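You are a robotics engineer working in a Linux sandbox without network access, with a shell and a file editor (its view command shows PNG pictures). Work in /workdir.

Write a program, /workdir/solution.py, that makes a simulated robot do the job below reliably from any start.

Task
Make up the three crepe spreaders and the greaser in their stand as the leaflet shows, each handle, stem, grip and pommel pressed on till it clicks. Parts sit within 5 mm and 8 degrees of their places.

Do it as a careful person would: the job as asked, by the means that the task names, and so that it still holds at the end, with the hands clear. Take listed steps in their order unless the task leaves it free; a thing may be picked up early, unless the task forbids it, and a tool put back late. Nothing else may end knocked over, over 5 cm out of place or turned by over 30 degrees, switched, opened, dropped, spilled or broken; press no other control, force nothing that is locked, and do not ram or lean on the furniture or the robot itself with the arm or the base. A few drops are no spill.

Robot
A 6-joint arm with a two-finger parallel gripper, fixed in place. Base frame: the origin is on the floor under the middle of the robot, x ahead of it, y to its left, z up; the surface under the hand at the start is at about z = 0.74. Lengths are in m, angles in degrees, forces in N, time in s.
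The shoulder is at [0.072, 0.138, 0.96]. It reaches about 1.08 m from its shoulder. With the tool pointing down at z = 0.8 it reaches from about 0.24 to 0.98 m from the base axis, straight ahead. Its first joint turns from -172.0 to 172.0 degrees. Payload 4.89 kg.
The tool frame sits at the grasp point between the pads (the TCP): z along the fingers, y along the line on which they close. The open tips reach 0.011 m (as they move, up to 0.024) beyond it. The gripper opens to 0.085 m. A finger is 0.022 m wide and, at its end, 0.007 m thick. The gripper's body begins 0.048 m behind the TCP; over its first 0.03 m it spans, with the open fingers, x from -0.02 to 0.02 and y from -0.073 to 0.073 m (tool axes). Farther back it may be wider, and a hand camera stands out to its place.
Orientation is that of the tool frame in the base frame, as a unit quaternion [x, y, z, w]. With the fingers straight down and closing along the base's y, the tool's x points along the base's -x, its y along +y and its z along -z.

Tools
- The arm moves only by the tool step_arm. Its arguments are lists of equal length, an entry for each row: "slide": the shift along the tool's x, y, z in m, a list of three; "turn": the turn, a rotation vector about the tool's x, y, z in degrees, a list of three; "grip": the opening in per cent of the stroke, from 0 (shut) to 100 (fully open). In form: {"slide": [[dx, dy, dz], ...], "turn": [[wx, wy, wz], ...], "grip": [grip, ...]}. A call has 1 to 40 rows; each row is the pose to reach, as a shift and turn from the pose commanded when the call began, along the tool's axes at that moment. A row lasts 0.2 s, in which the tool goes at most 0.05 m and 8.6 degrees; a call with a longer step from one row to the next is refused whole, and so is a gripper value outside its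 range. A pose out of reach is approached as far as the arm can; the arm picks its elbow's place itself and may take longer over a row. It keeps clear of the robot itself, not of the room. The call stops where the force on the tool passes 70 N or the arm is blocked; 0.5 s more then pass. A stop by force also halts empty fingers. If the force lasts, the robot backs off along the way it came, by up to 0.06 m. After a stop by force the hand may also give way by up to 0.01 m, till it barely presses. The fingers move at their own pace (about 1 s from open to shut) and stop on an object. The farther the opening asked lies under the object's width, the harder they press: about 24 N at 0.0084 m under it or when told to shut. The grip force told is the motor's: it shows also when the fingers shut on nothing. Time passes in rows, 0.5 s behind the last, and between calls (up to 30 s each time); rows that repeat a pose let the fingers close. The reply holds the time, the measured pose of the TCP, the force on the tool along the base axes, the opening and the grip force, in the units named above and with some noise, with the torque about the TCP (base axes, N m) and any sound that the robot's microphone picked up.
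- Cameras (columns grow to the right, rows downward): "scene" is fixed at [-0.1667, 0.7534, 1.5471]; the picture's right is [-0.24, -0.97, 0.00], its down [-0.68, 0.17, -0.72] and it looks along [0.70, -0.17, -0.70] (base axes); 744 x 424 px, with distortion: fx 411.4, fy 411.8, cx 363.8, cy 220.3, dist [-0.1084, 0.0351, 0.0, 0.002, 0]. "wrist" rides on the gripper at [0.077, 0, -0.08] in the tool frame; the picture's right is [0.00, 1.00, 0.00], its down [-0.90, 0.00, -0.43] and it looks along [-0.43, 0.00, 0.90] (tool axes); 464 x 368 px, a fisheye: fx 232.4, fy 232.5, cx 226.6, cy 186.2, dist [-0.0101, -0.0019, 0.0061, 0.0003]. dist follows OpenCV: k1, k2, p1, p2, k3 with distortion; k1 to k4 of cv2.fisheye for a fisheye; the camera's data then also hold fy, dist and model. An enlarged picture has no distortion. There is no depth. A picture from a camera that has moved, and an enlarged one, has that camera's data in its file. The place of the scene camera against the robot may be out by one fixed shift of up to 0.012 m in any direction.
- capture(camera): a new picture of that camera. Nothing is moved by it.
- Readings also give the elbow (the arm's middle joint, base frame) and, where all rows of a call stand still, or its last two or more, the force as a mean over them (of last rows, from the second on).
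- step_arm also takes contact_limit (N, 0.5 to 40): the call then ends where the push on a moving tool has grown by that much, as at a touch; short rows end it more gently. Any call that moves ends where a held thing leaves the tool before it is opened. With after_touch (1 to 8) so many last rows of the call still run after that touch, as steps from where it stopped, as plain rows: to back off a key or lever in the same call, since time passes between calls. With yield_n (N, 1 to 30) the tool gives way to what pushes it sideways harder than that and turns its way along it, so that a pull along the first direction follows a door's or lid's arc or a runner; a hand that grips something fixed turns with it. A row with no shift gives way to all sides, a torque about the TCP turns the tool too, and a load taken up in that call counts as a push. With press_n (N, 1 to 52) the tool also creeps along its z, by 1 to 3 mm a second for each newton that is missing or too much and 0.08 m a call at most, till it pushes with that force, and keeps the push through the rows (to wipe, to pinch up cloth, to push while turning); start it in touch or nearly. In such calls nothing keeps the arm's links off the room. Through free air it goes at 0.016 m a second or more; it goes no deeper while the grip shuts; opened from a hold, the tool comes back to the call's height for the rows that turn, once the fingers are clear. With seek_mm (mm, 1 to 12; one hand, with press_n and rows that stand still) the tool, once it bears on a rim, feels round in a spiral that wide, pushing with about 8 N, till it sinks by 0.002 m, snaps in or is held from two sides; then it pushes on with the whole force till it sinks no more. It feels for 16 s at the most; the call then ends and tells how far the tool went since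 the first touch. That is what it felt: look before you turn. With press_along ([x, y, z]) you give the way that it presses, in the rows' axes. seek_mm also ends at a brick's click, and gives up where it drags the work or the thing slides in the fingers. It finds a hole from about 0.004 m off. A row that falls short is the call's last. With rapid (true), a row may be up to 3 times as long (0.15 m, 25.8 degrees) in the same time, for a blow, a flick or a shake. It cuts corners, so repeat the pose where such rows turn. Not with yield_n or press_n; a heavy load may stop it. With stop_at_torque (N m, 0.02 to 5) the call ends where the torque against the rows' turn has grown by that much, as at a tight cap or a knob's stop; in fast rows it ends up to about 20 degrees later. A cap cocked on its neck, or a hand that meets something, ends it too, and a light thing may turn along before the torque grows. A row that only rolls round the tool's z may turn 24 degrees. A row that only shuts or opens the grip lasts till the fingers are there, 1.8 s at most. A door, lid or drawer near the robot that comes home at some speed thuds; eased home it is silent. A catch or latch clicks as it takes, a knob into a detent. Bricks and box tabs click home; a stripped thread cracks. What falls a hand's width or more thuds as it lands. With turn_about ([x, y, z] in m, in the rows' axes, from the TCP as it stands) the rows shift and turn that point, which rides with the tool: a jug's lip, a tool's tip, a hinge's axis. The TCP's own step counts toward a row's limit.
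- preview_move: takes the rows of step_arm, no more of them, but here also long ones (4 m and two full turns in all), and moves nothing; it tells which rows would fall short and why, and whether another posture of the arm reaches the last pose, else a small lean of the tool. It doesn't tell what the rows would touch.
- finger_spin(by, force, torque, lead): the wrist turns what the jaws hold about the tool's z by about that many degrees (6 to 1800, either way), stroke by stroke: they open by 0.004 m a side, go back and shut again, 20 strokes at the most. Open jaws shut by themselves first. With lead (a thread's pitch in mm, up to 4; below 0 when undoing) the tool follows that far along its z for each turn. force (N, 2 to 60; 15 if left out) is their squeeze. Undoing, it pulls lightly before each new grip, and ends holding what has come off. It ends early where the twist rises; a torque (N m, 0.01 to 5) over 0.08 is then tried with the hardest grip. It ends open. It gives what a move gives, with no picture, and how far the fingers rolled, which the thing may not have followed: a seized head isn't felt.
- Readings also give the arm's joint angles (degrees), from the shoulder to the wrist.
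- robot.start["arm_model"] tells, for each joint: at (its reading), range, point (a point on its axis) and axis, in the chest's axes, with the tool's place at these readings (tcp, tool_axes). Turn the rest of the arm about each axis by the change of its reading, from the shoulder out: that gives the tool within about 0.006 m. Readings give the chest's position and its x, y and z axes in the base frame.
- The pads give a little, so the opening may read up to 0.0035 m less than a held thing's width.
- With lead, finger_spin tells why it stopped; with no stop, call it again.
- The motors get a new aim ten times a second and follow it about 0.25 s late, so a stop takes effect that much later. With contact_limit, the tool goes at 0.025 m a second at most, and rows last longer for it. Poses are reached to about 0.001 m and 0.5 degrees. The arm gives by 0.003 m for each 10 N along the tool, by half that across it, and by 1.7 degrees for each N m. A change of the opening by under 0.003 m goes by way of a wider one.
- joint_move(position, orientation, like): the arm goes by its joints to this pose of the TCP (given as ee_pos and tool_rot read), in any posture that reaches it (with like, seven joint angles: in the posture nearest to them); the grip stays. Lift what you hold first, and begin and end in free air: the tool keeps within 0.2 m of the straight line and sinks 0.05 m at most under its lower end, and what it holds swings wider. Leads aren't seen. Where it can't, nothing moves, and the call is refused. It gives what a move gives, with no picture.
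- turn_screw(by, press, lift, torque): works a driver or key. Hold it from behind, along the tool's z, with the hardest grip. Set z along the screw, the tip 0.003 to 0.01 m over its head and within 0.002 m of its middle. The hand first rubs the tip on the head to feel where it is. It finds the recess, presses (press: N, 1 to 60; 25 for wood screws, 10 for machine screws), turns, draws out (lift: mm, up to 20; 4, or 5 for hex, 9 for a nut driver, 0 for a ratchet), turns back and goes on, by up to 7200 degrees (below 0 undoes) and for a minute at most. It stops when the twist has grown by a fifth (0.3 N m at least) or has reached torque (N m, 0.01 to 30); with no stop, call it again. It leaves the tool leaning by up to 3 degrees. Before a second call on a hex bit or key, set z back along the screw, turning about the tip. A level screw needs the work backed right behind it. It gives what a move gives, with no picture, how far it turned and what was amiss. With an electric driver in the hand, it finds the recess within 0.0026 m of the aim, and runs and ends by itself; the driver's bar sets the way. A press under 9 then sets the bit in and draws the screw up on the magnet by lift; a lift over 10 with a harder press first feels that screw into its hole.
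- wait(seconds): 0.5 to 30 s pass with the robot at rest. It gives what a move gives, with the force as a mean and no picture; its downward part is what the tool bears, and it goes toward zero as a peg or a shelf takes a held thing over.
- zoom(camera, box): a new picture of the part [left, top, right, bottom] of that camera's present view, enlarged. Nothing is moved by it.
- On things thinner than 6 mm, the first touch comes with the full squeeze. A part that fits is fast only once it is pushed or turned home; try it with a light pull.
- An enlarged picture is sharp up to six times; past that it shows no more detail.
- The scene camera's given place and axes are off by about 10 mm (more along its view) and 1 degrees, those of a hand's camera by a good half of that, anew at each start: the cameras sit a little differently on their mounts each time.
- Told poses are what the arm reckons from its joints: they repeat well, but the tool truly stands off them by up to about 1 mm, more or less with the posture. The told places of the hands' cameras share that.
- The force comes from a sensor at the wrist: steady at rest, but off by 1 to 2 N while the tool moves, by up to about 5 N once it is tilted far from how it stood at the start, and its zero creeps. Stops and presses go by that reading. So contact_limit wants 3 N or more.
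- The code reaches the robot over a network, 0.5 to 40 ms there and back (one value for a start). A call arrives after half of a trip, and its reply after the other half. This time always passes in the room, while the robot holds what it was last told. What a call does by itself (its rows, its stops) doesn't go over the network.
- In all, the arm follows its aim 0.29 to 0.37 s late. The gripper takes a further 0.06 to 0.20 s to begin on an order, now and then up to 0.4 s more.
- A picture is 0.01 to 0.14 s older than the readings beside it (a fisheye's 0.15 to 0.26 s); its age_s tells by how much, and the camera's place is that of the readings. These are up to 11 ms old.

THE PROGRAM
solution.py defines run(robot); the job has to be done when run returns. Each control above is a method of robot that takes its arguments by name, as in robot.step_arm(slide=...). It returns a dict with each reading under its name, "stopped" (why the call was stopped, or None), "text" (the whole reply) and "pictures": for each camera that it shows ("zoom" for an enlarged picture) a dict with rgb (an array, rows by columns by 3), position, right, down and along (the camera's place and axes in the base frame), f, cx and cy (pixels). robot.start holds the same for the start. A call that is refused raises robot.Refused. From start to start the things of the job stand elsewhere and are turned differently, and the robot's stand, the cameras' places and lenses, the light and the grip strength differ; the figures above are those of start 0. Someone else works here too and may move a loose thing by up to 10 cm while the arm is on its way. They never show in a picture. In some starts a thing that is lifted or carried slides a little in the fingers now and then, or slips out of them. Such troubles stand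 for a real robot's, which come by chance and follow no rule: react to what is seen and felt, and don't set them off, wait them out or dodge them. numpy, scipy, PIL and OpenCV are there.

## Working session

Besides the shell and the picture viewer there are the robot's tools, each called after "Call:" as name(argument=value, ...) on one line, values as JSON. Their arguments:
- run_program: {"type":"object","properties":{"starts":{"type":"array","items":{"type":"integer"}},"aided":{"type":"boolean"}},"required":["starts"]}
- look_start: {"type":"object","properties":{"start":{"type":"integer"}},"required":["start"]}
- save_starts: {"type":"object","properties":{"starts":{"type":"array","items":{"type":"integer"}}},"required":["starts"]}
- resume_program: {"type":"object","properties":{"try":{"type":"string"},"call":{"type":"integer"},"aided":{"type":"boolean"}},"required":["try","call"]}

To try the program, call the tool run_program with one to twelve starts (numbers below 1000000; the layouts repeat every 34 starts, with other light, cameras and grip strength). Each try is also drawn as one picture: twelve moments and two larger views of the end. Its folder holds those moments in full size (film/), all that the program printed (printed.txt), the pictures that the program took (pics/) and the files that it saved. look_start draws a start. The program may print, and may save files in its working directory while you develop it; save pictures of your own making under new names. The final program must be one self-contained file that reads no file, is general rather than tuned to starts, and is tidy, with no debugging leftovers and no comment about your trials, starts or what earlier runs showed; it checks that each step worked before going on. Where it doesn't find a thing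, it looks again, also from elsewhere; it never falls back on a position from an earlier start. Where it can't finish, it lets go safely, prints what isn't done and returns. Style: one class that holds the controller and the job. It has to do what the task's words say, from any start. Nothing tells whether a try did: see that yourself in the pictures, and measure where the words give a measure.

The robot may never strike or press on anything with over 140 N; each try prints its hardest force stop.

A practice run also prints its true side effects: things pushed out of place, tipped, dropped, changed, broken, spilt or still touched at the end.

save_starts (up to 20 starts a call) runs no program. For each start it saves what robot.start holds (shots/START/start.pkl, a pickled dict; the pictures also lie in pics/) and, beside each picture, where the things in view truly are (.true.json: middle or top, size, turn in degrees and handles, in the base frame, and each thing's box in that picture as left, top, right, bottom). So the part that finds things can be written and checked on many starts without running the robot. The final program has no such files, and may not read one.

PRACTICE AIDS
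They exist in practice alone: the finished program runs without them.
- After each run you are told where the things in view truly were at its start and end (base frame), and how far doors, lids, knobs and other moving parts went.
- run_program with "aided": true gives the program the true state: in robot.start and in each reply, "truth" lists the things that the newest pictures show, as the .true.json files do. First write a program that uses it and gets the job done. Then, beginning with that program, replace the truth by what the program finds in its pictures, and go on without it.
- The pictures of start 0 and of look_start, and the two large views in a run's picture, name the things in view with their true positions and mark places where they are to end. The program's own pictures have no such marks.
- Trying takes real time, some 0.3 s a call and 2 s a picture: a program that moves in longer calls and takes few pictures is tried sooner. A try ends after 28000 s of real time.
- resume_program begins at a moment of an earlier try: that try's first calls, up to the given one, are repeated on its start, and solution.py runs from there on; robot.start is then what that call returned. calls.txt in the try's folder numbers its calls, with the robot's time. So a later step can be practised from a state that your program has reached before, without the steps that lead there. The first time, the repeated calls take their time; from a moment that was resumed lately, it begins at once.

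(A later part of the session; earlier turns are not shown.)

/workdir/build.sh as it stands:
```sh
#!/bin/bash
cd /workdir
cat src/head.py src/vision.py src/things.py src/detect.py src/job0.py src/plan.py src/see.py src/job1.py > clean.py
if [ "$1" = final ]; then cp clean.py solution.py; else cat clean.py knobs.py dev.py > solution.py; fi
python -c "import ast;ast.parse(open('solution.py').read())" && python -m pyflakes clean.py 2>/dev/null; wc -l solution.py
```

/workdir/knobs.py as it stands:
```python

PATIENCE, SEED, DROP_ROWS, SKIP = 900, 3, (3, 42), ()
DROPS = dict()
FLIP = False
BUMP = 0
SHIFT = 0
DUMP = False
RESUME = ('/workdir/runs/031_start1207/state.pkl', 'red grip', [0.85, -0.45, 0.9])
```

```bash
cd /workdir && cat dev.py && cat lg.sh ev.sh
```

```text
# ================================================================ DEV ONLY
import time as _time, pickle as _pickle, os as _os, traceback as _tb
np.set_printoptions(precision=2, suppress=True, linewidth=200)
_D = NS(n=0, views=[], job=None, truth={}, t0=_time.time(), fits=0)
def _pose(T): return f'{np.round(T[:3,3]*1e3,1)} y{yaw_of(T):.1f} l{lean_of(T):.1f}'
_D.file = open('log.txt', 'w', buffering=1); _D.was = {}; _D.rel = None
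def _log(*a): print(f'[{getattr(_D,"time",0):.0f}s c{getattr(_D,"calls",0)}]', *a, file=_D.file)
_print = print
def print(*a, **k):
    _print(*a, **k)
    if not k: _log('SAY', *a)
def _watch(self, reply):
    for t in reply.get('truth') or []:
        n = t['name'].replace('spreader ', ''); c = np.array(t['centre'])
        if self.held is not None and self.held.name == n:
            rel = carry(np.linalg.inv(self.T), c)
            if _D.rel is not None and _D.rel[0] == n and np.linalg.norm(rel - _D.rel[1]) > 0.0035: _log('TRUTH SLID', n, (rel - _D.rel[1]) * 1e3); _D.rel = None
            if _D.rel is None or _D.rel[0] != n: _D.rel = (n, rel)
            _D.was.pop(n, None)
        else:
            if _D.rel is not None and _D.rel[0] == n: _D.rel = None; _log('TRUTH LET GO', n, c * 1e3, np.array(t.get('size', 0)) * 1e3)
            if n in _D.was and np.linalg.norm(c - _D.was[n]) > 0.004: _log('TRUTH MOVED', n, _D.was[n] * 1e3, c * 1e3)
            _D.was[n] = c
_note = Job.note
def _note2(self, reply):
    _D.time = reply.get('time', 0)
    for t in reply.get('truth') or []: _D.truth[t['name'].replace('spreader ', '')] = t
    r = _note(self, reply); _watch(self, reply)
    if reply.get('stopped') or reply.get('heard'):
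        _log('   ', _pose(self.T), 'F', reply['wrist_force'], 'w', reply['grip_width'], (reply.get('stopped') or '')[:70], reply.get('heard') or '')
    return r
Job.note = _note2
_view_of = Job.view_of
def _view_of2(self, picture):
    v = _view_of(self, picture); _D.n += 1; v.n = _D.n; v.marks = []
    _flush(); _D.views.append(v)
    _os.makedirs('v', exist_ok=True)
    _pickle.dump(dict(picture={k: x for k, x in picture.items()}, T=self.T, width=self.width, mount=self.mount, table=self.table, table_z=self.table_z,
                      held=self.held and self.held.name, span=self.span, truth=dict(_D.truth), hold=self.hold, things={t.name: (t.T, t.on and t.on.name, t.home) for t in self.things}), open(f'v/{v.n:03d}.pkl', 'wb'))
    return v
Job.view_of = _view_of2
def _flush(keep=3):
    while len(_D.views) > keep:
        v = _D.views.pop(0)
        im = np.ascontiguousarray(v.rgb.astype(np.uint8)[..., ::-1])
        cs, _ = cv2.findContours(v.hand.copy(), cv2.RETR_LIST, cv2.CHAIN_APPROX_NONE); cv2.drawContours(im, cs, -1, (255, 0, 255), 1)
        for k, (pts, text, share) in enumerate(v.marks[-6:]):
            for u in pts[::2]:
                if abs(u).max() < 2000: cv2.circle(im, (int(round(u[0])), int(round(u[1]))), 0, (0, 255, 0) if share > 0.55 else (0, 0, 255), 2)
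            cv2.putText(im, text, (3, 30 + 14 * k), 0, 0.45, (255, 255, 0), 1)
        cv2.putText(im, str(v.n), (3, 14), 0, 0.5, (0, 255, 255), 2)
        cv2.imwrite(f'v/{v.n:03d}.jpg', im)
_fit = fit
def fit(sights, thing, T, slack, reach, floor=-np.inf, about=None):
    r = _fit(sights, thing, T, slack, reach, floor, about)
    v, covers = sights[0]
    if hasattr(v, 'marks') and not getattr(_D, 'quiet', 0):
        e = edges(v, thing, r.T, 0.0007, v.hand | paint(v, covers, 3), floor)
        v.marks.append((project(v, e.points), f'{thing.name} {r.share:.2f}/{r.count}', r.share))
        c = carry(r.T, thing.middle); t = _D.truth.get({'rack': 'drilled block'}.get(thing.name, thing.name))
        _log(f'  v{v.n} fit {thing.name} {r.share:.2f}/{r.count} {_pose(r.T)} d{(c-carry(T,thing.middle))*1e3} a{apart(T,r.T)[1]:.1f}', f'err{(c-t["centre"])*1e3}' if t else '')
    return r
def _wrap(name, show=None):
    f = getattr(Job, name, None)
    if f is None: return
    def g(self, *a, **k):
        t = _time.process_time(); r = f(self, *a, **k)
        _log(name, *[x.name for x in a if hasattr(x, 'name')], show(self, r, a) if show else (r if isinstance(r, (bool, np.bool_, str)) else ''), f'cpu{_time.process_time()-t:.1f}')
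        return r
    setattr(Job, name, g)
_wrap('calibrate', lambda s, r, a: f'{s.mount[:3,3]*1e3} {Rot.from_matrix(s.mount[:3,:3]).as_rotvec(degrees=True)} stand {_pose(s.stand.T)}')
_wrap('survey', lambda s, r, a: '\n' + '\n'.join(f'      {t.name} {t.T is not None and _pose(t.T)}' for t in s.things) if len(a[0]) > 5 else '')
_wrap('makeshifts', lambda s, r, a: [f'{p.cost:.1f} d{p.daring*1e3:.1f} w{p.width*1e3:.0f}/{p.opening*1e3:.0f} {_pose(p.pick)}' for p in r[:3]])
_wrap('choose_move', lambda s, r, a: 'NO GRASP False' if r[0] is None else f'cost {r[0].cost:.1f} w{r[0].width} pick {_pose(r[0].pick)} dare {r[0].daring} ' + (f'REST {r[1][0] and r[1][0].name} {r[1][1][2,:3]}' if r[1] else ''))
_wrap('press', lambda s, r, a: f'{r} off {(s.T[:3,3]-a[1][:3,3])*1e3}')
_wrap('gauge_hold', lambda s, r, a: f'{r} hold {s.hold[:3,3]*1e3} axis {s.hold[:3,2]*57.3}')
for _n in ('measure_base', 'put_aside', 'install', 'find_stand', 'find_leaflet', 'read_rack', 'forget', 'pick', 'place', 'insert', 'set_down', 'confirm', 'push', 'review', 'sticks', 'shove', 'snatch', 'rescue'): _wrap(_n)
_study = Job.study
def _study2(self, parts, points):
    if not parts: return
    _D.quiet = 1; t0 = _time.process_time(); n = _D.n; _study(self, parts, points); _D.quiet = 0
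    _pickle.dump(dict(parts=[p.name for p in parts], points=points, views=list(range(n + 1, _D.n + 1)), found={p.name: p.T for p in parts}), open(f'v/study{n+1:03d}.pk', 'wb'))
    for p in parts:
        t = _D.truth.get(p.name)
        _log('STUDY', f'v{n+1}', p.name, 'none' if p.T is None else f'{carry(p.T, p.middle)*1e3} up {p.T[2,:3]} on {p.on and p.on.name} err {t and (carry(p.T, p.middle) - t["centre"])*1e3}', f'cpu{_time.process_time()-t0:.1f}')
        for v in _D.views if p.T is not None else []:
            if v.n > n: v.marks.append((project(v, outline(v, p, p.T)[0]), p.name, 1))
Job.study = _study2

_explore = Job.explore
def _trace(f):
    def g(*a):
        try: return f(*a)
        except Exception as e:
            if 'patience' in str(e): raise SystemExit
            if type(e) is not RuntimeError: print(_tb.format_exc(limit=-3))
            raise
    return g
for _n in ('explore', 'install', 'review'): setattr(Job, _n, _trace(getattr(Job, _n)))
_install = Job.install
def _install2(self, part):
    _D.mark = _D.time; _D.job = self
    _D.drop = int(_D.rng.integers(*DROP_ROWS)) if _D.rng.uniform() < DROPS.get(part.kind, 0) else None
    if part.kind in SKIP: return
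    _install(self, part); _D.mark = 1e9
Job.install = _install2
_route = Job.route
def _route2(self, goal, opening=None):
    r = _route(self, goal, opening)
    if r is None: _log('NO ROUTE', _pose(self.T), '->', _pose(goal))
    return r
Job.route = _route2
_drive = Job.drive
def _drive2(self, rows, opening):
    g = self.room(rows, self.balls(opening), self.solids(), False); t = _D.time
    if BUMP and getattr(_D, 'mark', 1e9) < 1e8 and len(rows) > 8 and not getattr(_D, 'bumped', 0) and _D.rng.uniform() < BUMP:
        _D.bumped = 1; _log('DEV BUMP', self.held and self.held.name); self.follow(rows[:-4]); self.recoil()
    _drive(self, rows, opening)
    if g.min() < TIGHT: _log('TIGHT', ''.join('.' if x > TIGHT else 'x' for x in g), f'{g.min()*1e3:.0f} mm, {_D.time - t:.1f} s, off {apart(self.T, rows[-1])[0]*1e3:.1f}')
Job.drive = _drive2
_examine = Job.examine
def _examine2(self, view, thing, *a, **k):
    r = _examine(self, view, thing, *a, **k); print(f'          v{view.n} {thing.name} share {r.share:.2f}/{r.count} fill {r.fill:.2f} shown {r.shown:.2f} hole {r.hole:.2f} good {r.good} up {r.T[2,:3]}', file=_D.file); return r
Job.examine = _examine2
_upended = Job.turns_out_upended
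def _upended2(self, part):
    if FLIP and part.kind == 'puck' and not getattr(_D, 'lied', 0):
        _D.lied = 1; part.T = upended(part, part.T); _log('DEV LIE puck upended'); return True
    r = _upended(self, part)
    if part.kind == 'puck': _log('UPENDED?', r, 'now up', part.T[2, :3])
    return r
Job.turns_out_upended = _upended2
_insert = Job.insert
def _insert2(self, part):
    if SHIFT and part.kind == 'bar' and not hasattr(_D, 'shifted') and sum(p.home for p in self.parts) == 1:
        _D.shifted = 1
        if _D.rng.uniform() < SHIFT:
            _log('DEV LIE stand shifted'); self.shift(self.stand, frame([0.03, -0.035, 0]) @ self.stand.T)
    return _insert(self, part)
Job.insert = _insert2
_wrap('track_stand', lambda s, r, a: _pose(s.stand.T))
_explore1 = Job.explore
def _explore2(self):
    if RESUME: return
    _explore1(self)
    if DUMP:
        _pickle.dump({k: v for k, v in vars(self).items() if k != 'robot'}, open('state.pkl', 'wb')); raise SystemExit
Job.explore = _explore2
_init = Job.__init__
def _init2(self, robot):
    if not RESUME: return _init(self, robot)
    path, lost, near = RESUME
    vars(self).update(_pickle.load(open(path, 'rb'))); self.robot = robot; self.note(robot.start); self.opening = self.width; _D.job = self
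    for p in self.parts:
        if not hasattr(p, 'haunts'): p.haunts = []
    for p in self.parts:
        if p.name == lost:
            self.forget(p, 2); p.last_seen = np.array(near); break
        p.T, p.on, p.home = self.seat_of(p), p.base, True; self.clicks += p.clicks
Job.__init__ = _init2
class _Spy:
    def __init__(s, r): s.r = r; s.start = r.start; s.Refused = r.Refused
    def __getattr__(s, name):
        def call(**k):
            if getattr(_D, 'time', 0) - getattr(_D, 'mark', 1e9) > PATIENCE: raise Exception('DEV patience')
            if name == 'step_arm' and getattr(_D, 'drop', None) is not None and _D.job.held is not None and 'contact_limit' not in k:
                n = len(k['grip'])
                if _D.drop < n:
                    m = _D.drop + 2; wide = min(100, 100 * (_D.job.span + 0.012) / STROKE)
                    s.r.step_arm(slide=k['slide'][:m], turn=k['turn'][:m], grip=([0] * _D.drop + [wide] * 2)[:min(m, n)])
                    reply = dict(s.r.step_arm(slide=[[0, 0, 0]], turn=[[0, 0, 0]], grip=[0])); reply['stopped'] = 'DEV DROP'
                    _D.drop = None; _D.calls += 2
                    return reply
                _D.drop -= n
            reply = getattr(s.r, name)(**k); _D.calls = getattr(_D, 'calls', 0) + 1
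            for t in reply.get('truth') or []: _D.truth[t['name'].replace('spreader ', '')] = t
            return reply
        return call
_run = run
def run(robot):
    _D.rng = np.random.default_rng(SEED + (0 if RESUME else int(robot.start['pictures']['scene']['rgb'].sum())))
    try: _run(_Spy(robot))
    except SystemExit: print('DEV patience')
    except Exception as e: print(_tb.format_exc(limit=-3))
    _flush(0); print('real', round(_time.time() - _D.t0), 'cpu', round(_time.process_time()), 'views', _D.n)
#!/bin/bash
# lg.sh run start from_time to_time
f=$(ls -d /workdir/runs/$(printf %03d $1)_start$2)/log.txt
grep -E "^\[|^[A-Z]" $f | grep -vE "\] (survey|measure_base|install|insert) .*(True|  )cpu" | sed -e 's/stopped in row \([0-9]*\): the force on the tool changed.*aske*/TOUCH r\1/' -e 's/ cpu[0-9.]*$//' -e 's/  */ /g' | awk -v a=${3:-0} -v b=${4:-99999} '{ if (match($0,/^\[[0-9]+s/)) t=substr($0,2,RLENGTH-2)+0; if (t>=a && t<=b) print }' | cut -c1-150
#!/bin/bash
# ev.sh run start [t0 t1]: events round drops
./lg.sh $1 $2 $3 $4 | grep -E "STUDY|SAY|TRUTH (LET|SLID|MOVED)|REST|push|NO ROUTE|forget|False|set_down|put_aside|force" | awk '/LET GO/ && !f {next} /SAY/ {f=1} {print}'
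```

```bash
cd /workdir && sed -i "s#^RESUME.*#RESUME = ('/workdir/runs/031_start1214/state.pkl', 'greaser stem', [0.87, 0.42, 0.85])#" knobs.py && ./build.sh && sed -n 250,262p runs/030_start1214/calls.txt | cut -c1-200; cat runs/030_start1214/printed.txt | head -20
```

```text
2227 solution.py
250 458.8 s zoom
251 458.9 s zoom
252 460.1 s step_arm
253 462.8 s step_arm
254 464.5 s step_arm
255 466.6 s step_arm
256 466.6 s zoom
257 469.2 s step_arm
258 476.4 s step_arm
259 476.4 s zoom
260 483.1 s step_arm
261 483.1 s zoom
262 490.0 s step_arm
Looking again: the greaser stem slipped out of the fingers.
Stopped: the greaser stem would not go into its place.
Not in place: greaser stem, black pommel.
```

```bash
cd /workdir && cat src/job1.py
```

```text
    # ------------------------------------------------------------ picking and placing

    def free_spots(self, part):
        """Some places on the table where there is room to set a part down, the nearest first."""
        middle = self.azimuth(self.stand.T[:3, 3])
        span, others = np.ptp(part.cloud) / 2 + 0.04, self.solids({part.name: None})
        spots = [self.spot(middle + side, far) for side in range(-50, 51, 5) for far in np.arange(0.45, 0.86, 0.05)]
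        spots = [spot for spot in spots if self.open_table(spot, span) == 1 and gap_to(others, spot[None], span) > 0.01]
        chosen = []
        for spot in sorted(spots, key=lambda spot: np.linalg.norm(spot - part.T[:3, 3])):
            if all(np.linalg.norm(spot - other) > 0.09 for other in chosen):
                chosen.append(spot)
        return chosen[:8]

    def rests_for(self, part):
        """Poses at which a part can be left for a while, each with what it then stands in."""
        yield from ((on, T) for on, T in self.seats_for(part) if on is self.rack)
        for R, spot in product(part.rests, self.free_spots(part)):
            for heading in (0,) if part.round and abs(R[2, 2]) > 0.99 else (180, 0, 90, -90, 135, -135, 45, -45):
                yield None, resting(part, turn(UP, self.azimuth(spot) + heading) @ R, spot)

    def choose_move(self, part):
        """How to take a part to its seat; or, where no one grasp serves, to a rest on the way there; or None."""
        seat, self.stances = self.seat_of(part), {}
        # The lean of a ball in the fingers is hard to see, so it is gripped squarely if it can be.
        awkward = AWKWARD / 2 if part.kind == 'pommel' else AWKWARD
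        for daring, limit, onward in ((0.0, awkward, True), (0.002, awkward, True), (0.002, np.inf, True),
                                      (0.002, np.inf, False)):
            plan = self.plan_move(part, part.T, seat, daring, limit)
            if plan:
                return plan, None
            for on, T in self.rests_for(part):
                plan = self.plan_move(part, part.T, T, daring)
                if plan and (self.plan_move(part, T, seat, daring, limit) if onward else apart(part.T, T)[0] > 0.05):
                    return plan, (on, T)
        return None, None

    def pick(self, part, plan):
        """Grips a part as planned and lifts it; tells whether it is held."""
        if not self.travel(raised(plan.pick, HOVER), plan.opening):
            return False
        believed = part.T
        self.notice(self.look(carry(part.T, part.middle), 0.13))
        if part.T is None:
            return False
        if not (self.measure(part, reach=0.002, lean=5) if part.on else self.measure(part)):
            self.forget(part.on if part.on is self.rack else part)
            return False
        if self.turns_out_upended(part):
            return False
        pose = part.T @ np.linalg.inv(believed) @ plan.pick
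        way = np.stack([raised(pose, rise) for rise in np.linspace(0, HOVER, 5)])
        gap = self.room(way, hand_balls(plan.opening, tip_reach(plan.width)), self.solids(), False).min()
        if apart(plan.pick, pose)[0] > 0.015 or gap < -plan.daring - 0.002:
            return False
        self.settle(raised(pose, HOVER), 0.0015)
        self.slide(pose, 0.005, contact_limit=5)
        if apart(self.T, pose)[0] < 0.004:
            self.settle(pose, 0.0007)
            self.fingers(0.0)
            if LEAST_SPAN * plan.width < self.width < plan.widest:
                self.held, self.hold, part.on = part, np.linalg.inv(self.T) @ part.T, None
                self.span = plan.width if self.width < plan.width + 0.003 else self.width
                self.slide(raised(self.T, HOVER), 0.01, rest=1)
                return True
            self.fingers(plan.opening)
        self.slide(raised(pose, HOVER), 0.01)
        self.forget(part.on if part.on is self.rack else part)
        return False

    def gauge_hold(self):
        """Sees how the part sits in the fingers now; tells whether that could be seen."""
        part, T = self.held, self.T @ self.hold
        view = self.look(carry(T, part.cloud), 0.015)
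        pads = self.T @ frame([0, 0, tip_reach(self.span) - PAD_DEPTH])
        model = squashed(part, self.hold, self.width)
        best = NS(share=0.0)
        for reach, swing, drop in ((0.002, 1, 0), (0.005, 4, 0), (0.005, 4, 0.008), (0.005, 4, -0.008),
                                   (0.012, 12, 0), (0.006, 6, 0.016), (0.006, 6, -0.016)):
            result = fit([(view, self.blends(part))], model, raised(T, -drop), [reach, 0.0005, reach, 0.5, swing, 0.5],
                         reach, about=pads)
            if result.count > 30 and 1 - result.share < 0.6 * (1 - best.share):
                best = result
            if best.share > 0.9:
                break
        if best.share < 0.65:
            return False
        self.hold, part.T = np.linalg.inv(self.T) @ best.T, best.T
        return True

    def put_pose(self, goal, daring):
        """The tool pose that brings the held part to a goal, or None."""
        solids = self.solids() + solids_of(self.held, goal)
        return self.stance(self.held, goal, np.linalg.inv(self.hold), self.span, solids, daring)[0]

    def aim(self, near, goal):
        """The tool pose close to near that brings the held part exactly to the goal."""
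        spin = yaw_of(np.linalg.inv(goal) @ near @ self.hold)
        spin = spin if self.held.round else 180 * round(spin / 180)
        return goal @ frame(R=turn(UP, spin)) @ np.linalg.inv(self.hold)

    def viewpoints(self, put):
        """Poses over the seat from which both the held part and the place where it goes in show well, best first."""
        part = self.held
        mouth = carry(self.seat_of(part), mouth_of(part))
        lens = self.lens @ self.mount
        view = NS(T=lens, f=200, centre=np.array([220, 220]), dist=None, rgb=np.zeros((440, 440)))
        clear = 1 - paint(view, hand_clouds(self.span) + clouds_of(part, self.hold), 2)
        ends = project(view, carry(self.hold, UP * [[0], [0.01], [0.03], [part.height + 0.005]]))
        ahead, aside = np.cross(put[:3, 1], UP), put[:3, 1]
        shifts = np.array([ahead * a + aside * b + UP * (part.depth + c) for a in (0, -0.02, 0.02, -0.04, 0.04)
                           for b in (0, -0.03, 0.03) for c in (0.02, 0.035, 0.05)])
        poses = np.stack([frame(shift) @ put for shift in shifts])
        cost = np.linalg.norm(shifts - shifts[0], axis=1) * 5
        for k, pose in enumerate(poses):
            view.T = pose @ lens
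            cost[k] -= sample(clear, project(view, mouth)).mean()
            if part.kind == 'handle':
                cost[k] += sample(paint(view, self.blends(part), 9), ends).mean()
            if part.kind == 'grip':
                cost[k] += sample(paint(view, self.blends(part.base), 3), project(view, mouth)).mean()
        balls, solids = self.balls(), self.solids()
        halfway = np.stack([frame(shift * [0.5, 0.5, 1]) @ put for shift in shifts])
        gap = np.min([self.room(way, balls, solids) for way in (poses, halfway)]
                     + [self.room(raised(poses, rise), balls, solids, False) for rise in (0.03, 0.06)], 0)
        order = np.argsort(cost + np.maximum(0.015 - gap, 0) * 50)
        return [*poses[order[gap[order] > 0.004][:3]], raised(put, HOVER)]

    def release(self, T, on, wide=False):
        """Lets go of the held part, which stands at T in the thing on, and lifts the hand."""
        part = self.held
        self.fingers(self.span + FINGER_GAP)
        if wide:
            gap = self.room(self.T[None], hand_balls(STROKE, tip_reach(STROKE)), self.solids(), False)[0]
            self.fingers(np.clip(STROKE + 2 * gap, self.opening, STROKE))
        self.held, part.T, part.on = None, T, on
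        self.slide(raised(self.T, HOVER), 0.01, rest=1)

    def insert(self, part):
        """Takes the held part to its seat and works it in; tells whether it is in."""
        unseen, tracked = 0, False
        play = (0.002, 0.0012, 0.7) if part.kind == 'bar' else (0.003, 0.002, 0)
        for ahead, aside, spin in np.multiply(PROBES, play):
            put = self.put_pose(self.seat_of(part), 0.003)
            if put is None or not any(self.travel(pose) for pose in self.viewpoints(put)):
                return False
            unseen += not self.gauge_hold()
            if unseen > 3 or (unseen and self.width > self.span + 0.002):
                return False
            if not self.measure_base(part) and not tracked:
                tracked = True
                self.track_stand()
                continue
            goal = self.aim(put, self.seat_of(part))
            if apart(put, goal)[0] > 0.012:
                continue
            shift = np.cross(put[:3, 1], UP) * ahead + put[:3, 1] * aside
            goal = nudged(goal, np.r_[shift, UP * np.radians(spin)], goal[:3, 3])
            self.slide(raised(goal, self.T[2, 3] - goal[2, 3]), 0.015)
            self.settle(raised(goal, part.depth + 0.009))
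            if self.press(part, goal):
                return True
            self.slide(raised(goal, part.depth + 0.02), 0.005)
        return False

    def measure_base(self, part):
        """Sees where the thing is that a part goes into or onto; failing that, where the stand is."""
        base = part.base
        mouth = carry(self.seat_of(part), mouth_of(part))
        if base.kind == 'handle':
            view = self.look(carry(base.T, UP * [[base.height], [base.height - 0.05]]), 0.02)
            seen = self.measure(base, view, 0.001, lean=1)
        else:
            seen = base is not self.stand and self.measure(base.base if base.kind == 'stem' else base, reach=0.002)
        mouth[:, 2] = self.table_z + STAND_TOP
        return seen or any(self.measure(self.stand, self.look(mouth, margin), 0.003) for margin in (0.06, 0.2))

    def press(self, part, goal):
        """Lowers the held part into its seat and pushes ever harder till it clicks; tells whether it has gone in."""
        clicks, shorts = self.clicks, []
        for force in (4, 9, 22) if part.clicks else (4, 4):
            stopped = not self.slide(raised(goal, -0.002 - force / 2500), 0.0015, contact_limit=force)
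            shorts.append(self.T[2, 3] - goal[2, 3])
            part.home = self.clicks > clicks and shorts[-1] < 0.004
            if self.clicks > clicks or (not part.clicks and shorts[-1] < 0.003):
                return True
            # A part that has entered sinks as the push grows; one that bears on a rim does not.
            if force == 9 and not (stopped and shorts[0] - shorts[1] > 0.0025):
                return self.sticks(part)
        return part.clicks or shorts[-1] < part.depth / 2

    def sticks(self, part):
        """Lifts the held part a little to see whether its base comes along; if so, sets both down again."""
        root, start = part.base, self.T
        while root.base is not self.stand:
            root = root.base
        self.settle(raised(start, 0.009), 0.001)
        view = self.look(carry(root.T, root.cloud), 0.02)
        still, lifted = (self.examine(view, root, raised(root.T, rise), 0.001, rise=0.001) for rise in (0, 0.007))
        if lifted.share < still.share + 0.15:
            return False
        self.slide(raised(start, -0.004), 0.0015, contact_limit=9)
        return True

    def push(self, part, force):
        """Presses on the top of a part in its seat with the shut fingers; tells whether it is down."""
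        seat, clicks = self.seat_of(part), self.clicks
        high = max(part.T[2, 3] - seat[2, 3], 0.006) + 0.012
        solids = self.solids({part.name: seat})
        for tilt in sorted(TILTS[abs(TILTS) < 65], key=abs):
            tips = frame(UP * part.height, tool_axes(0, tilt)) @ frame([-np.sign(tilt) * PAD_HALF, 0, -tip_reach(0)])
            pose, _ = self.stance(part, seat, raised(tips, 0.006), 0.0, solids)
            if pose is not None and self.travel(raised(pose, HOVER), 0.0):
                break
        else:
            return False
        pose = raised(pose, -0.006)
        self.settle(raised(pose, high), 0.0006)
        self.slide(raised(pose, -0.005), 0.0015, contact_limit=4)
        proud = self.T[2, 3] - pose[2, 3]
        self.slide(raised(pose, -0.004 - force / 2500), 0.0015, contact_limit=force)
        self.slide(raised(pose, HOVER), 0.01, rest=1)
        return self.clicks > clicks or abs(proud) < 0.002

    def sits(self, part):
        """Sees whether a part that does not click is down in its seat."""
        seat = self.seat_of(part)
        if not self.measure(part, reach=0.002, rise=0.003, lean=3):
            return False
        if np.linalg.norm(seat[:3, 3] - part.T[:3, 3]) > 0.004 or lean_of(part.T) > 3:
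            return False
        part.T = frame([*part.T[:2, 3], seat[2, 3]], turn(UP, yaw_of(part.T)))
        return True

    def confirm(self, part):
        """Checks that a part in its seat is home, and pushes it home if it is not."""
        if part.clicks:
            part.home = part.home or self.push(part, 36)
            part.T = self.seat_of(part)
        else:
            part.home = self.sits(part) or (self.push(part, 6) and self.sits(part))
        if not part.home:
            self.forget(part, 2)
        elif self.turns_out_upended(part):
            part.home = False
        return part.home

    def set_down(self, on, goal):
        """Sets the held part down on the table or in the rack; tells whether it did."""
        part, put = self.held, self.put_pose(goal, 0.007)
        if put is None or not self.travel(raised(put, HOVER)):
            return False
        seen = self.gauge_hold()
        if on is not None:
            goal = np.linalg.inv(on.T) @ goal
            self.measure(on, reach=0.002)
            goal = on.T @ goal
        put = self.aim(put, goal)
        self.settle(raised(put, 0.01 if on is None else 0.035), 0.0007)
        self.slide(raised(put, -0.004), 0.0015, contact_limit=4)
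        if self.T[2, 3] > put[2, 3] + 0.008:
            self.slide(raised(put, HOVER), 0.01)
            return False
        # A part that does not show between the pads may be caught farther up in the hand.
        self.release(put @ self.hold, on, wide=on is None and not seen)
        # It may tip or roll as it is let go.
        self.forget(part, 2)
        return True

    def put_aside(self):
        """Frees the hand of a part that it cannot seat as it holds it."""
        part = self.held
        as_held = [(None, resting(part, (self.T @ self.hold)[:3, :3], spot)) for spot in self.free_spots(part)]
        for on, T in [*self.rests_for(part), *as_held]:
            if self.set_down(on, T):
                return
        raise RuntimeError('there is no place to set a part down')

    def ways_out(self, part):
        """The ways along what it lies on that a part is free to go: each with its room after one step after another."""
        load, bottom = balls_of(part), carry(part.T, part.cloud)[:, 2].min()
        centres, radii = carry(part.T, load[:, :3]), load[:, 3]
        walls = [(T, half, radius) for T, half, radius in self.solids({part.name: None})
                 if T[2, 3] + abs(T[2, :3]) @ half > bottom + 0.005]
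        least = min(gap_to(walls, centres, radii), 0) - 0.003
        axis = part.T[:3, 2 if part.round else 0]
        headings = np.r_[np.degrees(np.arctan2(axis[1], axis[0])) + np.array([0, 180, 90, 270]),
                         yaw_of(self.stand.T) + np.r_[0:360:90, 30:360:90, 60:360:90]]
        for way in turn(UP, headings)[:, :, 0]:
            path = centres + np.arange(28)[:, None, None] * SHOVE_STEP * way
            far = np.linalg.norm((path.mean(1) - self.arm.pivot)[:, :2], axis=1)
            free = (gap_to(walls, path, radii) > least) & (far <= max(far[0], EASY_REACH))
            free &= [self.open_table(place.mean(0), 0.2) > min(0.4, self.open_table(path[0].mean(0), 0.2) - 0.01)
                     for place in path]
            rooms = np.median(gap_to(walls, path[:, :, None], radii[:, None]), 1)
            yield way, rooms[np.minimum.accumulate(free)][1:]

    def shove_starts(self, part, way):
        """The poses from which the shut fingers can begin to push a part one way, the most natural first."""
        cloud, middle = carry(part.T, part.cloud), carry(part.T, part.middle)
        behind = middle + way * ((cloud - middle) @ way).min()
        behind[2] = max(middle[2] - 0.008, cloud[:, 2].min() + 0.004)
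        heading, starts = np.degrees(np.arctan2(way[1], way[0])), []
        for (side, tilt, roll), run_up, off in product(SHOVE_ATTITUDES, (0.02, 0.013), (0, 0.008, -0.008)):
            R = tool_axes(heading + side, tilt) @ turn(UP, roll)
            tips = behind - way * run_up + np.cross(UP, way) * off + UP * (abs(R[2, :2]) @ [0.013, 0.008])
            starts.append(frame(tips - R[:, 2] * tip_reach(0), R))
        starts, balls, solids = np.array(starts), hand_balls(0, tip_reach(0)), self.solids()
        for rise in np.linspace(0, HOVER, 5):
            starts = starts[self.room(raised(starts, rise), balls, solids) > 0] if len(starts) else starts
        return starts

    def plan_shoves(self, part):
        """The pushes that a part can be given, the best first: its shift, and the hand's pose at the start."""
        balls, others, shoves = hand_balls(0, tip_reach(0)), self.solids({part.name: None}), []
        for rank, (way, rooms) in enumerate(self.ways_out(part)):
            starts = self.shove_starts(part, way) if len(rooms) > 1 else []
            for step, room in enumerate(rooms, 1):
                if len(starts):
                    starts = starts[self.room(frame(way * (step + 1) * SHOVE_STEP) @ starts, balls, others) > 0]
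                if len(starts) and (step == 2 or step % 3 == 0):
                    cost = abs(step - 3) * SHOVE_STEP - 12 * min(room, 0.025) + 0.05 * (rank > 1) + starts[0, 2, 2] / 10
                    shoves.append(NS(shift=way * step * SHOVE_STEP, start=starts[0], cost=cost))
        return sorted(shoves, key=lambda shove: shove.cost)

    def shove(self, part, shoves):
        """Gives a part the first of some pushes that the hand can get to; tells whether there was one."""
        for shove in shoves:
            if self.travel(raised(shove.start, HOVER), 0.0):
                if self.slide(shove.start, 0.005, contact_limit=4):
                    overrun = 1 + SHOVE_STEP / np.linalg.norm(shove.shift)
                    self.slide(frame(shove.shift * overrun) @ shove.start, 0.003, contact_limit=6)
                    self.slide(shove.start, 0.005, contact_limit=6)
                self.slide(raised(self.T, HOVER), 0.01)
                self.forget(part, 2)
                return True
        return False

    def snatch(self, part):
        """Takes a part to a free spot by whatever can be had of it; tells whether there was a way to try."""
        for plan in self.makeshifts(part):
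            if self.route(raised(plan.pick, HOVER), plan.opening) is not None:
                if self.pick(part, plan):
                    self.put_aside()
                return True
        return False

    def rescue(self, part):
        """Frees a part that cannot be gripped properly. The means take turns at being tried first:

        a push to where it can be gripped, a makeshift grasp, and a push to where it has not yet been.
        """
        shoves, middle = [] if part.on else self.plan_shoves(part), carry(part.T, part.middle)
        turn_of, part.misses, part.haunts = len(part.haunts) % 3, 0, part.haunts + [middle]
        freeing = (shove for shove in shoves if self.plan_move(part, frame(shove.shift) @ part.T, None, 0.0))
        roaming = sorted(shoves, key=lambda shove: -np.linalg.norm(middle + shove.shift - part.haunts, axis=1).min())
        means = [lambda: self.shove(part, freeing), lambda: self.snatch(part), lambda: self.shove(part, roaming)]
        if not any(attempt() for attempt in means[turn_of:] + means[:turn_of]):
            self.forget(part)

    def fetch(self, part):
        """Picks a part up and takes it to its seat, or to a rest from which it can be seated."""
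        plan, rest = self.choose_move(part)
        if plan is None or (part.on is None and part.misses > 1):
            self.rescue(part)
        elif not self.pick(part, plan):
            part.misses += 1
        else:
            part.misses = 0
            self.gauge_hold()
            if rest is not None:
                self.set_down(*rest)
            elif self.insert(part):
                self.release(self.seat_of(part), part.base)

    def install(self, part):
        """Brings a part home, whatever happens to it on the way."""
        for _ in range(14):
            try:
                if self.held is not None:
                    self.put_aside()
                for lost in [part] + [other for other in self.parts if other.doubts > 1]:
                    self.search(lost)
                if part.on is part.base and self.confirm(part):
                    return
                self.search(part)
                self.fetch(part)
            except InterruptedError as mishap:
                print(f'Looking again: {mishap}.')
        raise RuntimeError(f'the {part.name} would not go into its place')

    # ------------------------------------------------------------ the job

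    def explore(self):
        self.find_stand()
        self.find_leaflet()
        self.unexplored[0][1][2] = 0.2
        self.calibrate()
        self.survey(self.things)
        self.unexplored = []

    def review(self):
        """Looks over the work from several sides, and forgets the parts that are plainly not in their places."""
        centre = carry(self.stand.T, UP * 0.08)
        fills = {part.name: [] for part in self.parts}
        for turned in (70, -70, 0):
            if self.face(centre, 0.45, self.azimuth(centre) + turned + np.array([0, 20, -20]), (48, 36)):
                view = self.look([carry(part.T, part.middle) for part in self.parts], 0.04)
                self.measure(self.stand, view)
                for part in self.parts:
                    look = self.examine(view, part, part.T, 0.005)
                    if look.share > 0.6 and look.count > 20:
                        fills[part.name].append(1.0)
                    elif look.shown > 0.4:
                        fills[part.name].append(look.fill)
        for part in self.parts[::-1]:
            if max(fills[part.name], default=1) < 0.15 and not any(other.on is part for other in self.parts):
                self.forget(part)

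    def withdraw(self):
        """Lowers and lets go of anything that is still held, and takes the hand well away from the work."""
        if self.held is not None:
            self.held = None
            self.slide(raised(self.T, self.table_z - self.T[2, 3]), 0.005, contact_limit=4)
            self.fingers(self.span + FINGER_GAP)
            self.slide(raised(self.T, HOVER), 0.01)
        point = self.spot(self.azimuth(self.T[:3, 3]), 0.55)
        self.face(point, 0.55, [self.azimuth(point)], (15, 25))

    def assemble(self):
        self.explore()
        for _ in range(3):
            for part in self.parts:
                if not part.home:
                    self.install(part)
            self.review()
            if all(part.home for part in self.parts):
                return

    def run(self):
        for stage in (self.assemble, self.withdraw):
            try:
                stage()
            except Exception as trouble:
                print(f'Stopped: {trouble}.')
        undone = [part.name for part in self.parts if not part.home]
        if undone:
            print(f'Not in place: {", ".join(undone)}.')
        elif self.clicks < sum(part.clicks for part in self.parts):
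            print('All parts are pressed down in their places, but not every one was heard to click.')
        else:
            print('The spreaders and the greaser are made up.')


def run(robot):
    Job(robot).run()
```

Call:
resume_program(try="030_start1214", call=257, aided=true)

```text
start 1214: the program ran to its end; ended at 767 s after 106 calls; force stops 0; side effects: none; picture: runs/033_start1214/film.png
truly, at the start (base frame, m): spreader stand middle [0.627, 0.622, 0.756], turned -45.0 degrees; short spreader bar middle [0.351, 0.705, 0.76], turned 100.0 degrees; medium spreader bar middle [0.476, 0.844, 0.76], turned 77.0 degrees; long spreader bar middle [0.289, 0.848, 0.76], turned -66.0 degrees; felt puck middle [0.494, 0.518, 0.754], turned 20.0 degrees; short spreader handle middle [0.86, 0.406, 0.81], turned -45.0 degrees; red grip middle [0.925, 0.289, 0.757], turned 162.0 degrees; medium spreader handle middle [0.778, 0.488, 0.822], turned -45.0 degrees; green grip middle [0.866, 0.584, 0.757], turned 77.0 degrees; long spreader handle middle [0.819, 0.447, 0.835], turned -45.0 degrees; blue grip middle [0.649, 0.345, 0.757], turned 140.0 degrees; greaser stem middle [0.904, 0.362, 0.797], turned -45.0 degrees; black pommel middle [0.705, 0.365, 0.756], turned 177.0 degrees
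truly, at the end (base frame, m): spreader stand middle [0.627, 0.622, 0.756], turned -45.0 degrees; short spreader bar middle [0.552, 0.705, 0.774], turned 135.0 degrees; medium spreader bar middle [0.599, 0.658, 0.774], turned 135.0 degrees; long spreader bar middle [0.647, 0.61, 0.774], turned -45.0 degrees; felt puck middle [0.701, 0.557, 0.775], turned -7.0 degrees; short spreader handle middle [0.552, 0.705, 0.842], turned -45.0 degrees; red grip middle [0.552, 0.705, 0.895], turned -71.0 degrees; medium spreader handle middle [0.599, 0.658, 0.855], turned -60.0 degrees; green grip middle [0.599, 0.657, 0.92], turned 71.0 degrees; long spreader handle middle [0.647, 0.61, 0.867], turned -30.0 degrees; blue grip middle [0.647, 0.61, 0.945], turned 155.0 degrees; greaser stem middle [0.701, 0.557, 0.81], turned -93.0 degrees; black pommel middle [0.701, 0.557, 0.848], turned 162.0 degrees
The spreaders and the greaser are made up.
real 782 cpu 47 views 34
```

```bash
cd /workdir && ./lg.sh 33 1214 | grep -vE " fit " | head -70
```

```text
[469s c0] [843.4 447.4 896.3] y-141.5 l172.5 F [-0.2, 0.3, 0.2] w 0.0 stopped in row 9: the held thing left the tool; the commanded pose is 
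[469s c0] forget greaser stem 
[490s c6] STUDY v1 greaser stem [868.87 452.97 773.51] up [ 0.54 -0. -0.84] on None err [-0.13 -0.03 -0.49]
[490s c6] survey 
[490s c6] survey 
[490s c6] survey 
[490s c6] choose_move greaser stem NO GRASP False
[490s c6] shove greaser stem False
[490s c6] makeshifts greaser stem ['-7.1 d0.0 w52/70 [864.1 442.9 802.1] y70.0 l177.1', '-6.8 d0.0 w52/80 [864.1 442.9 802.1] y70.0 l177.1', '-5.7 d0.
[519s c13] pick greaser stem True
[519s c13] set_down rack False
[519s c13] set_down False
[519s c13] set_down False
[519s c13] set_down False
[519s c13] set_down False
[519s c13] set_down False
[519s c13] set_down False
[519s c13] set_down False
[519s c13] set_down False
[519s c13] set_down False
[519s c13] set_down False
[519s c13] set_down False
[519s c13] set_down False
[519s c13] set_down False
[519s c13] set_down False
[519s c13] set_down False
[519s c13] set_down False
[519s c13] set_down False
[519s c13] set_down False
[519s c13] set_down False
[519s c13] set_down False
[519s c13] set_down False
[519s c13] set_down False
[519s c13] set_down False
[519s c13] set_down False
[519s c13] set_down False
[519s c13] set_down False
[519s c13] set_down False
[519s c13] set_down False
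[519s c13] set_down False
[519s c13] set_down False
[519s c13] set_down False
[519s c13] set_down False
[519s c13] set_down False
[519s c13] set_down False
[519s c13] set_down False
[519s c13] set_down False
[519s c13] set_down False
[519s c13] set_down False
[519s c13] set_down False
[519s c13] set_down False
[519s c13] set_down False
[519s c13] set_down False
[519s c13] set_down False
[519s c13] set_down False
[519s c13] set_down False
[519s c13] set_down False
[519s c13] set_down False
[519s c13] set_down False
[519s c13] set_down False
[519s c13] set_down False
[519s c13] set_down False
[519s c13] set_down False
[519s c13] set_down False
[519s c13] set_down False
[519s c13] set_down False
[519s c13] set_down False
[519s c13] set_down False
[519s c13] set_down False
[519s c13] set_down False
```

View /workdir/runs/033_start1214/film.png

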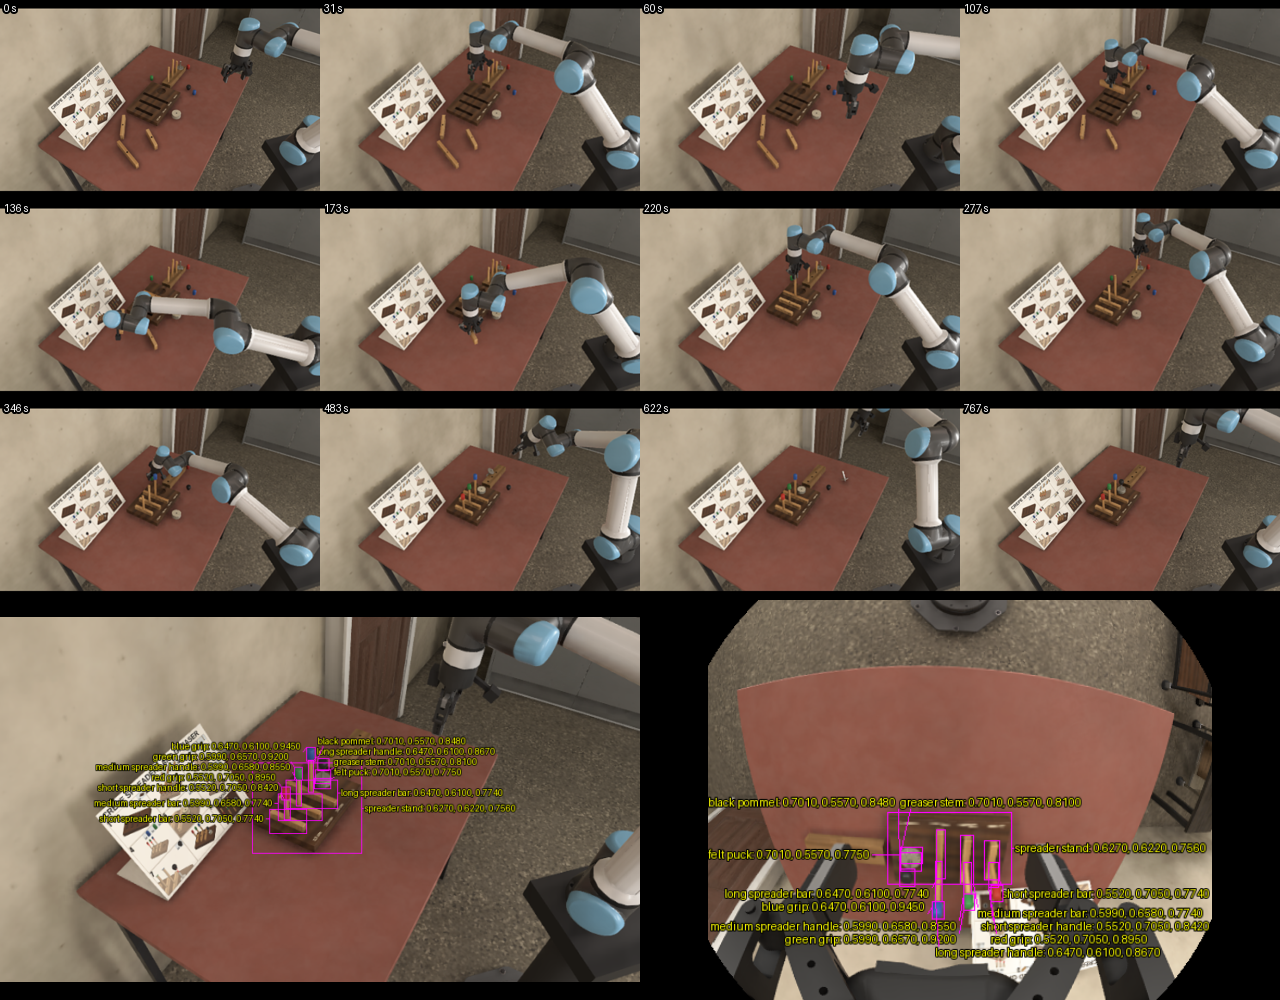

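```bash
cd /workdir && cat > knobs.py <<'E'

PATIENCE, SEED, DROP_ROWS, SKIP = 1500, 11, (3, 42), ()
DROPS = dict(grip=0.4, stem=0.5, pommel=0.4, handle=0.2, bar=0.15, puck=0.25)
FLIP = False
BUMP = 0
SHIFT = 0
DUMP = False
RESUME = None
E
./build.sh; awk 'length>120' clean.py | head; ./lg.sh 33 1214 | grep -vE " fit |set_down False" | sed -n 8,50p
```

```text
2227 solution.py
[490s c6] shove greaser stem False
[490s c6] makeshifts greaser stem ['-7.1 d0.0 w52/70 [864.1 442.9 802.1] y70.0 l177.1', '-6.8 d0.0 w52/80 [864.1 442.9 802.1] y70.0 l177.1', '-5.7 d0.
[519s c13] pick greaser stem True
[519s c13] set_down rack False
[525s c15] gauge_hold True hold [-6.27 -1.15 -4.49] axis [27.2 4.33 50.25]
[532s c19] [797. 233.8 772.1] y26.4 l138.5 F [-1.1, -0.8, 2.3] w 0.0512 TOUCH r10 
[536s c21] TRUTH LET GO greaser stem [823. 241. 758.] [52. 52. 74.]
[536s c21] forget greaser stem 
[536s c21] set_down True
[536s c21] put_aside 
[536s c21] snatch greaser stem True
[536s c21] rescue greaser stem 
[570s c30] STUDY v7 greaser stem [823.19 241.25 757.97] up [ 0.94 0. -0.34] on None err [ 0.19 0.25 -0.03]
[570s c30] survey 
[570s c30] survey 
[570s c30] survey 
[570s c30] choose_move greaser stem cost 13.1 w0.012 pick [846.4 249.4 770.4] y-160.6 l160.3 dare 0.0 REST None [-0.59 0. 0.81]
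[596s c38] pick greaser stem True
[596s c39] gauge_hold True hold [56.57 0.14 20.08] axis [-57.3 0.2 0.07]
[602s c41] gauge_hold False hold [56.57 0.14 20.08] axis [-57.3 0.2 0.07]
[608s c44] [770.2 225.5 799.7] y-162.4 l125.8 F [-1.1, -0.9, 2.8] w 0.0115 TOUCH r10 
[613s c47] TRUTH LET GO greaser stem [775. 227. 772.] [52. 52. 74.]
[613s c47] forget greaser stem 
[613s c47] set_down True
[652s c60] STUDY v15 greaser stem [775.11 227.2 772.1 ] up [0.57 0. 0.82] on None err [0.11 0.2 0.1 ]
[652s c60] survey 
[652s c60] survey 
[652s c60] survey 
[652s c60] choose_move greaser stem cost 1.3 w0.012 pick [795.2 233.9 804.8] y-161.7 l152.7 dare 0.0 
[680s c66] pick greaser stem True
[680s c67] gauge_hold True hold [ 8.98 0.14 75.42] axis [ -7.99 -0.09 -56.74]
[687s c69] gauge_hold True hold [ 8.36 0.3 74.97] axis [ -7.09 -0.03 -56.86]
[687s c70] measure_base greaser stem True
[698s c76] [701.3 555.7 849.1] y-104.9 l173.0 F [-0.6, 0.3, 0.0] w 0.0115 TOUCH r19 snap
[698s c76] press greaser stem True off [-0.02 0.2 0.58]
[698s c76] insert greaser stem True
[701s c78] TRUTH LET GO greaser stem [702. 557. 810.] [52. 52. 74.]
[701s c78] survey 
[701s c78] survey 
[701s c78] confirm greaser stem True
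[701s c78] survey 
[701s c78] survey 
[701s c78] survey 
```

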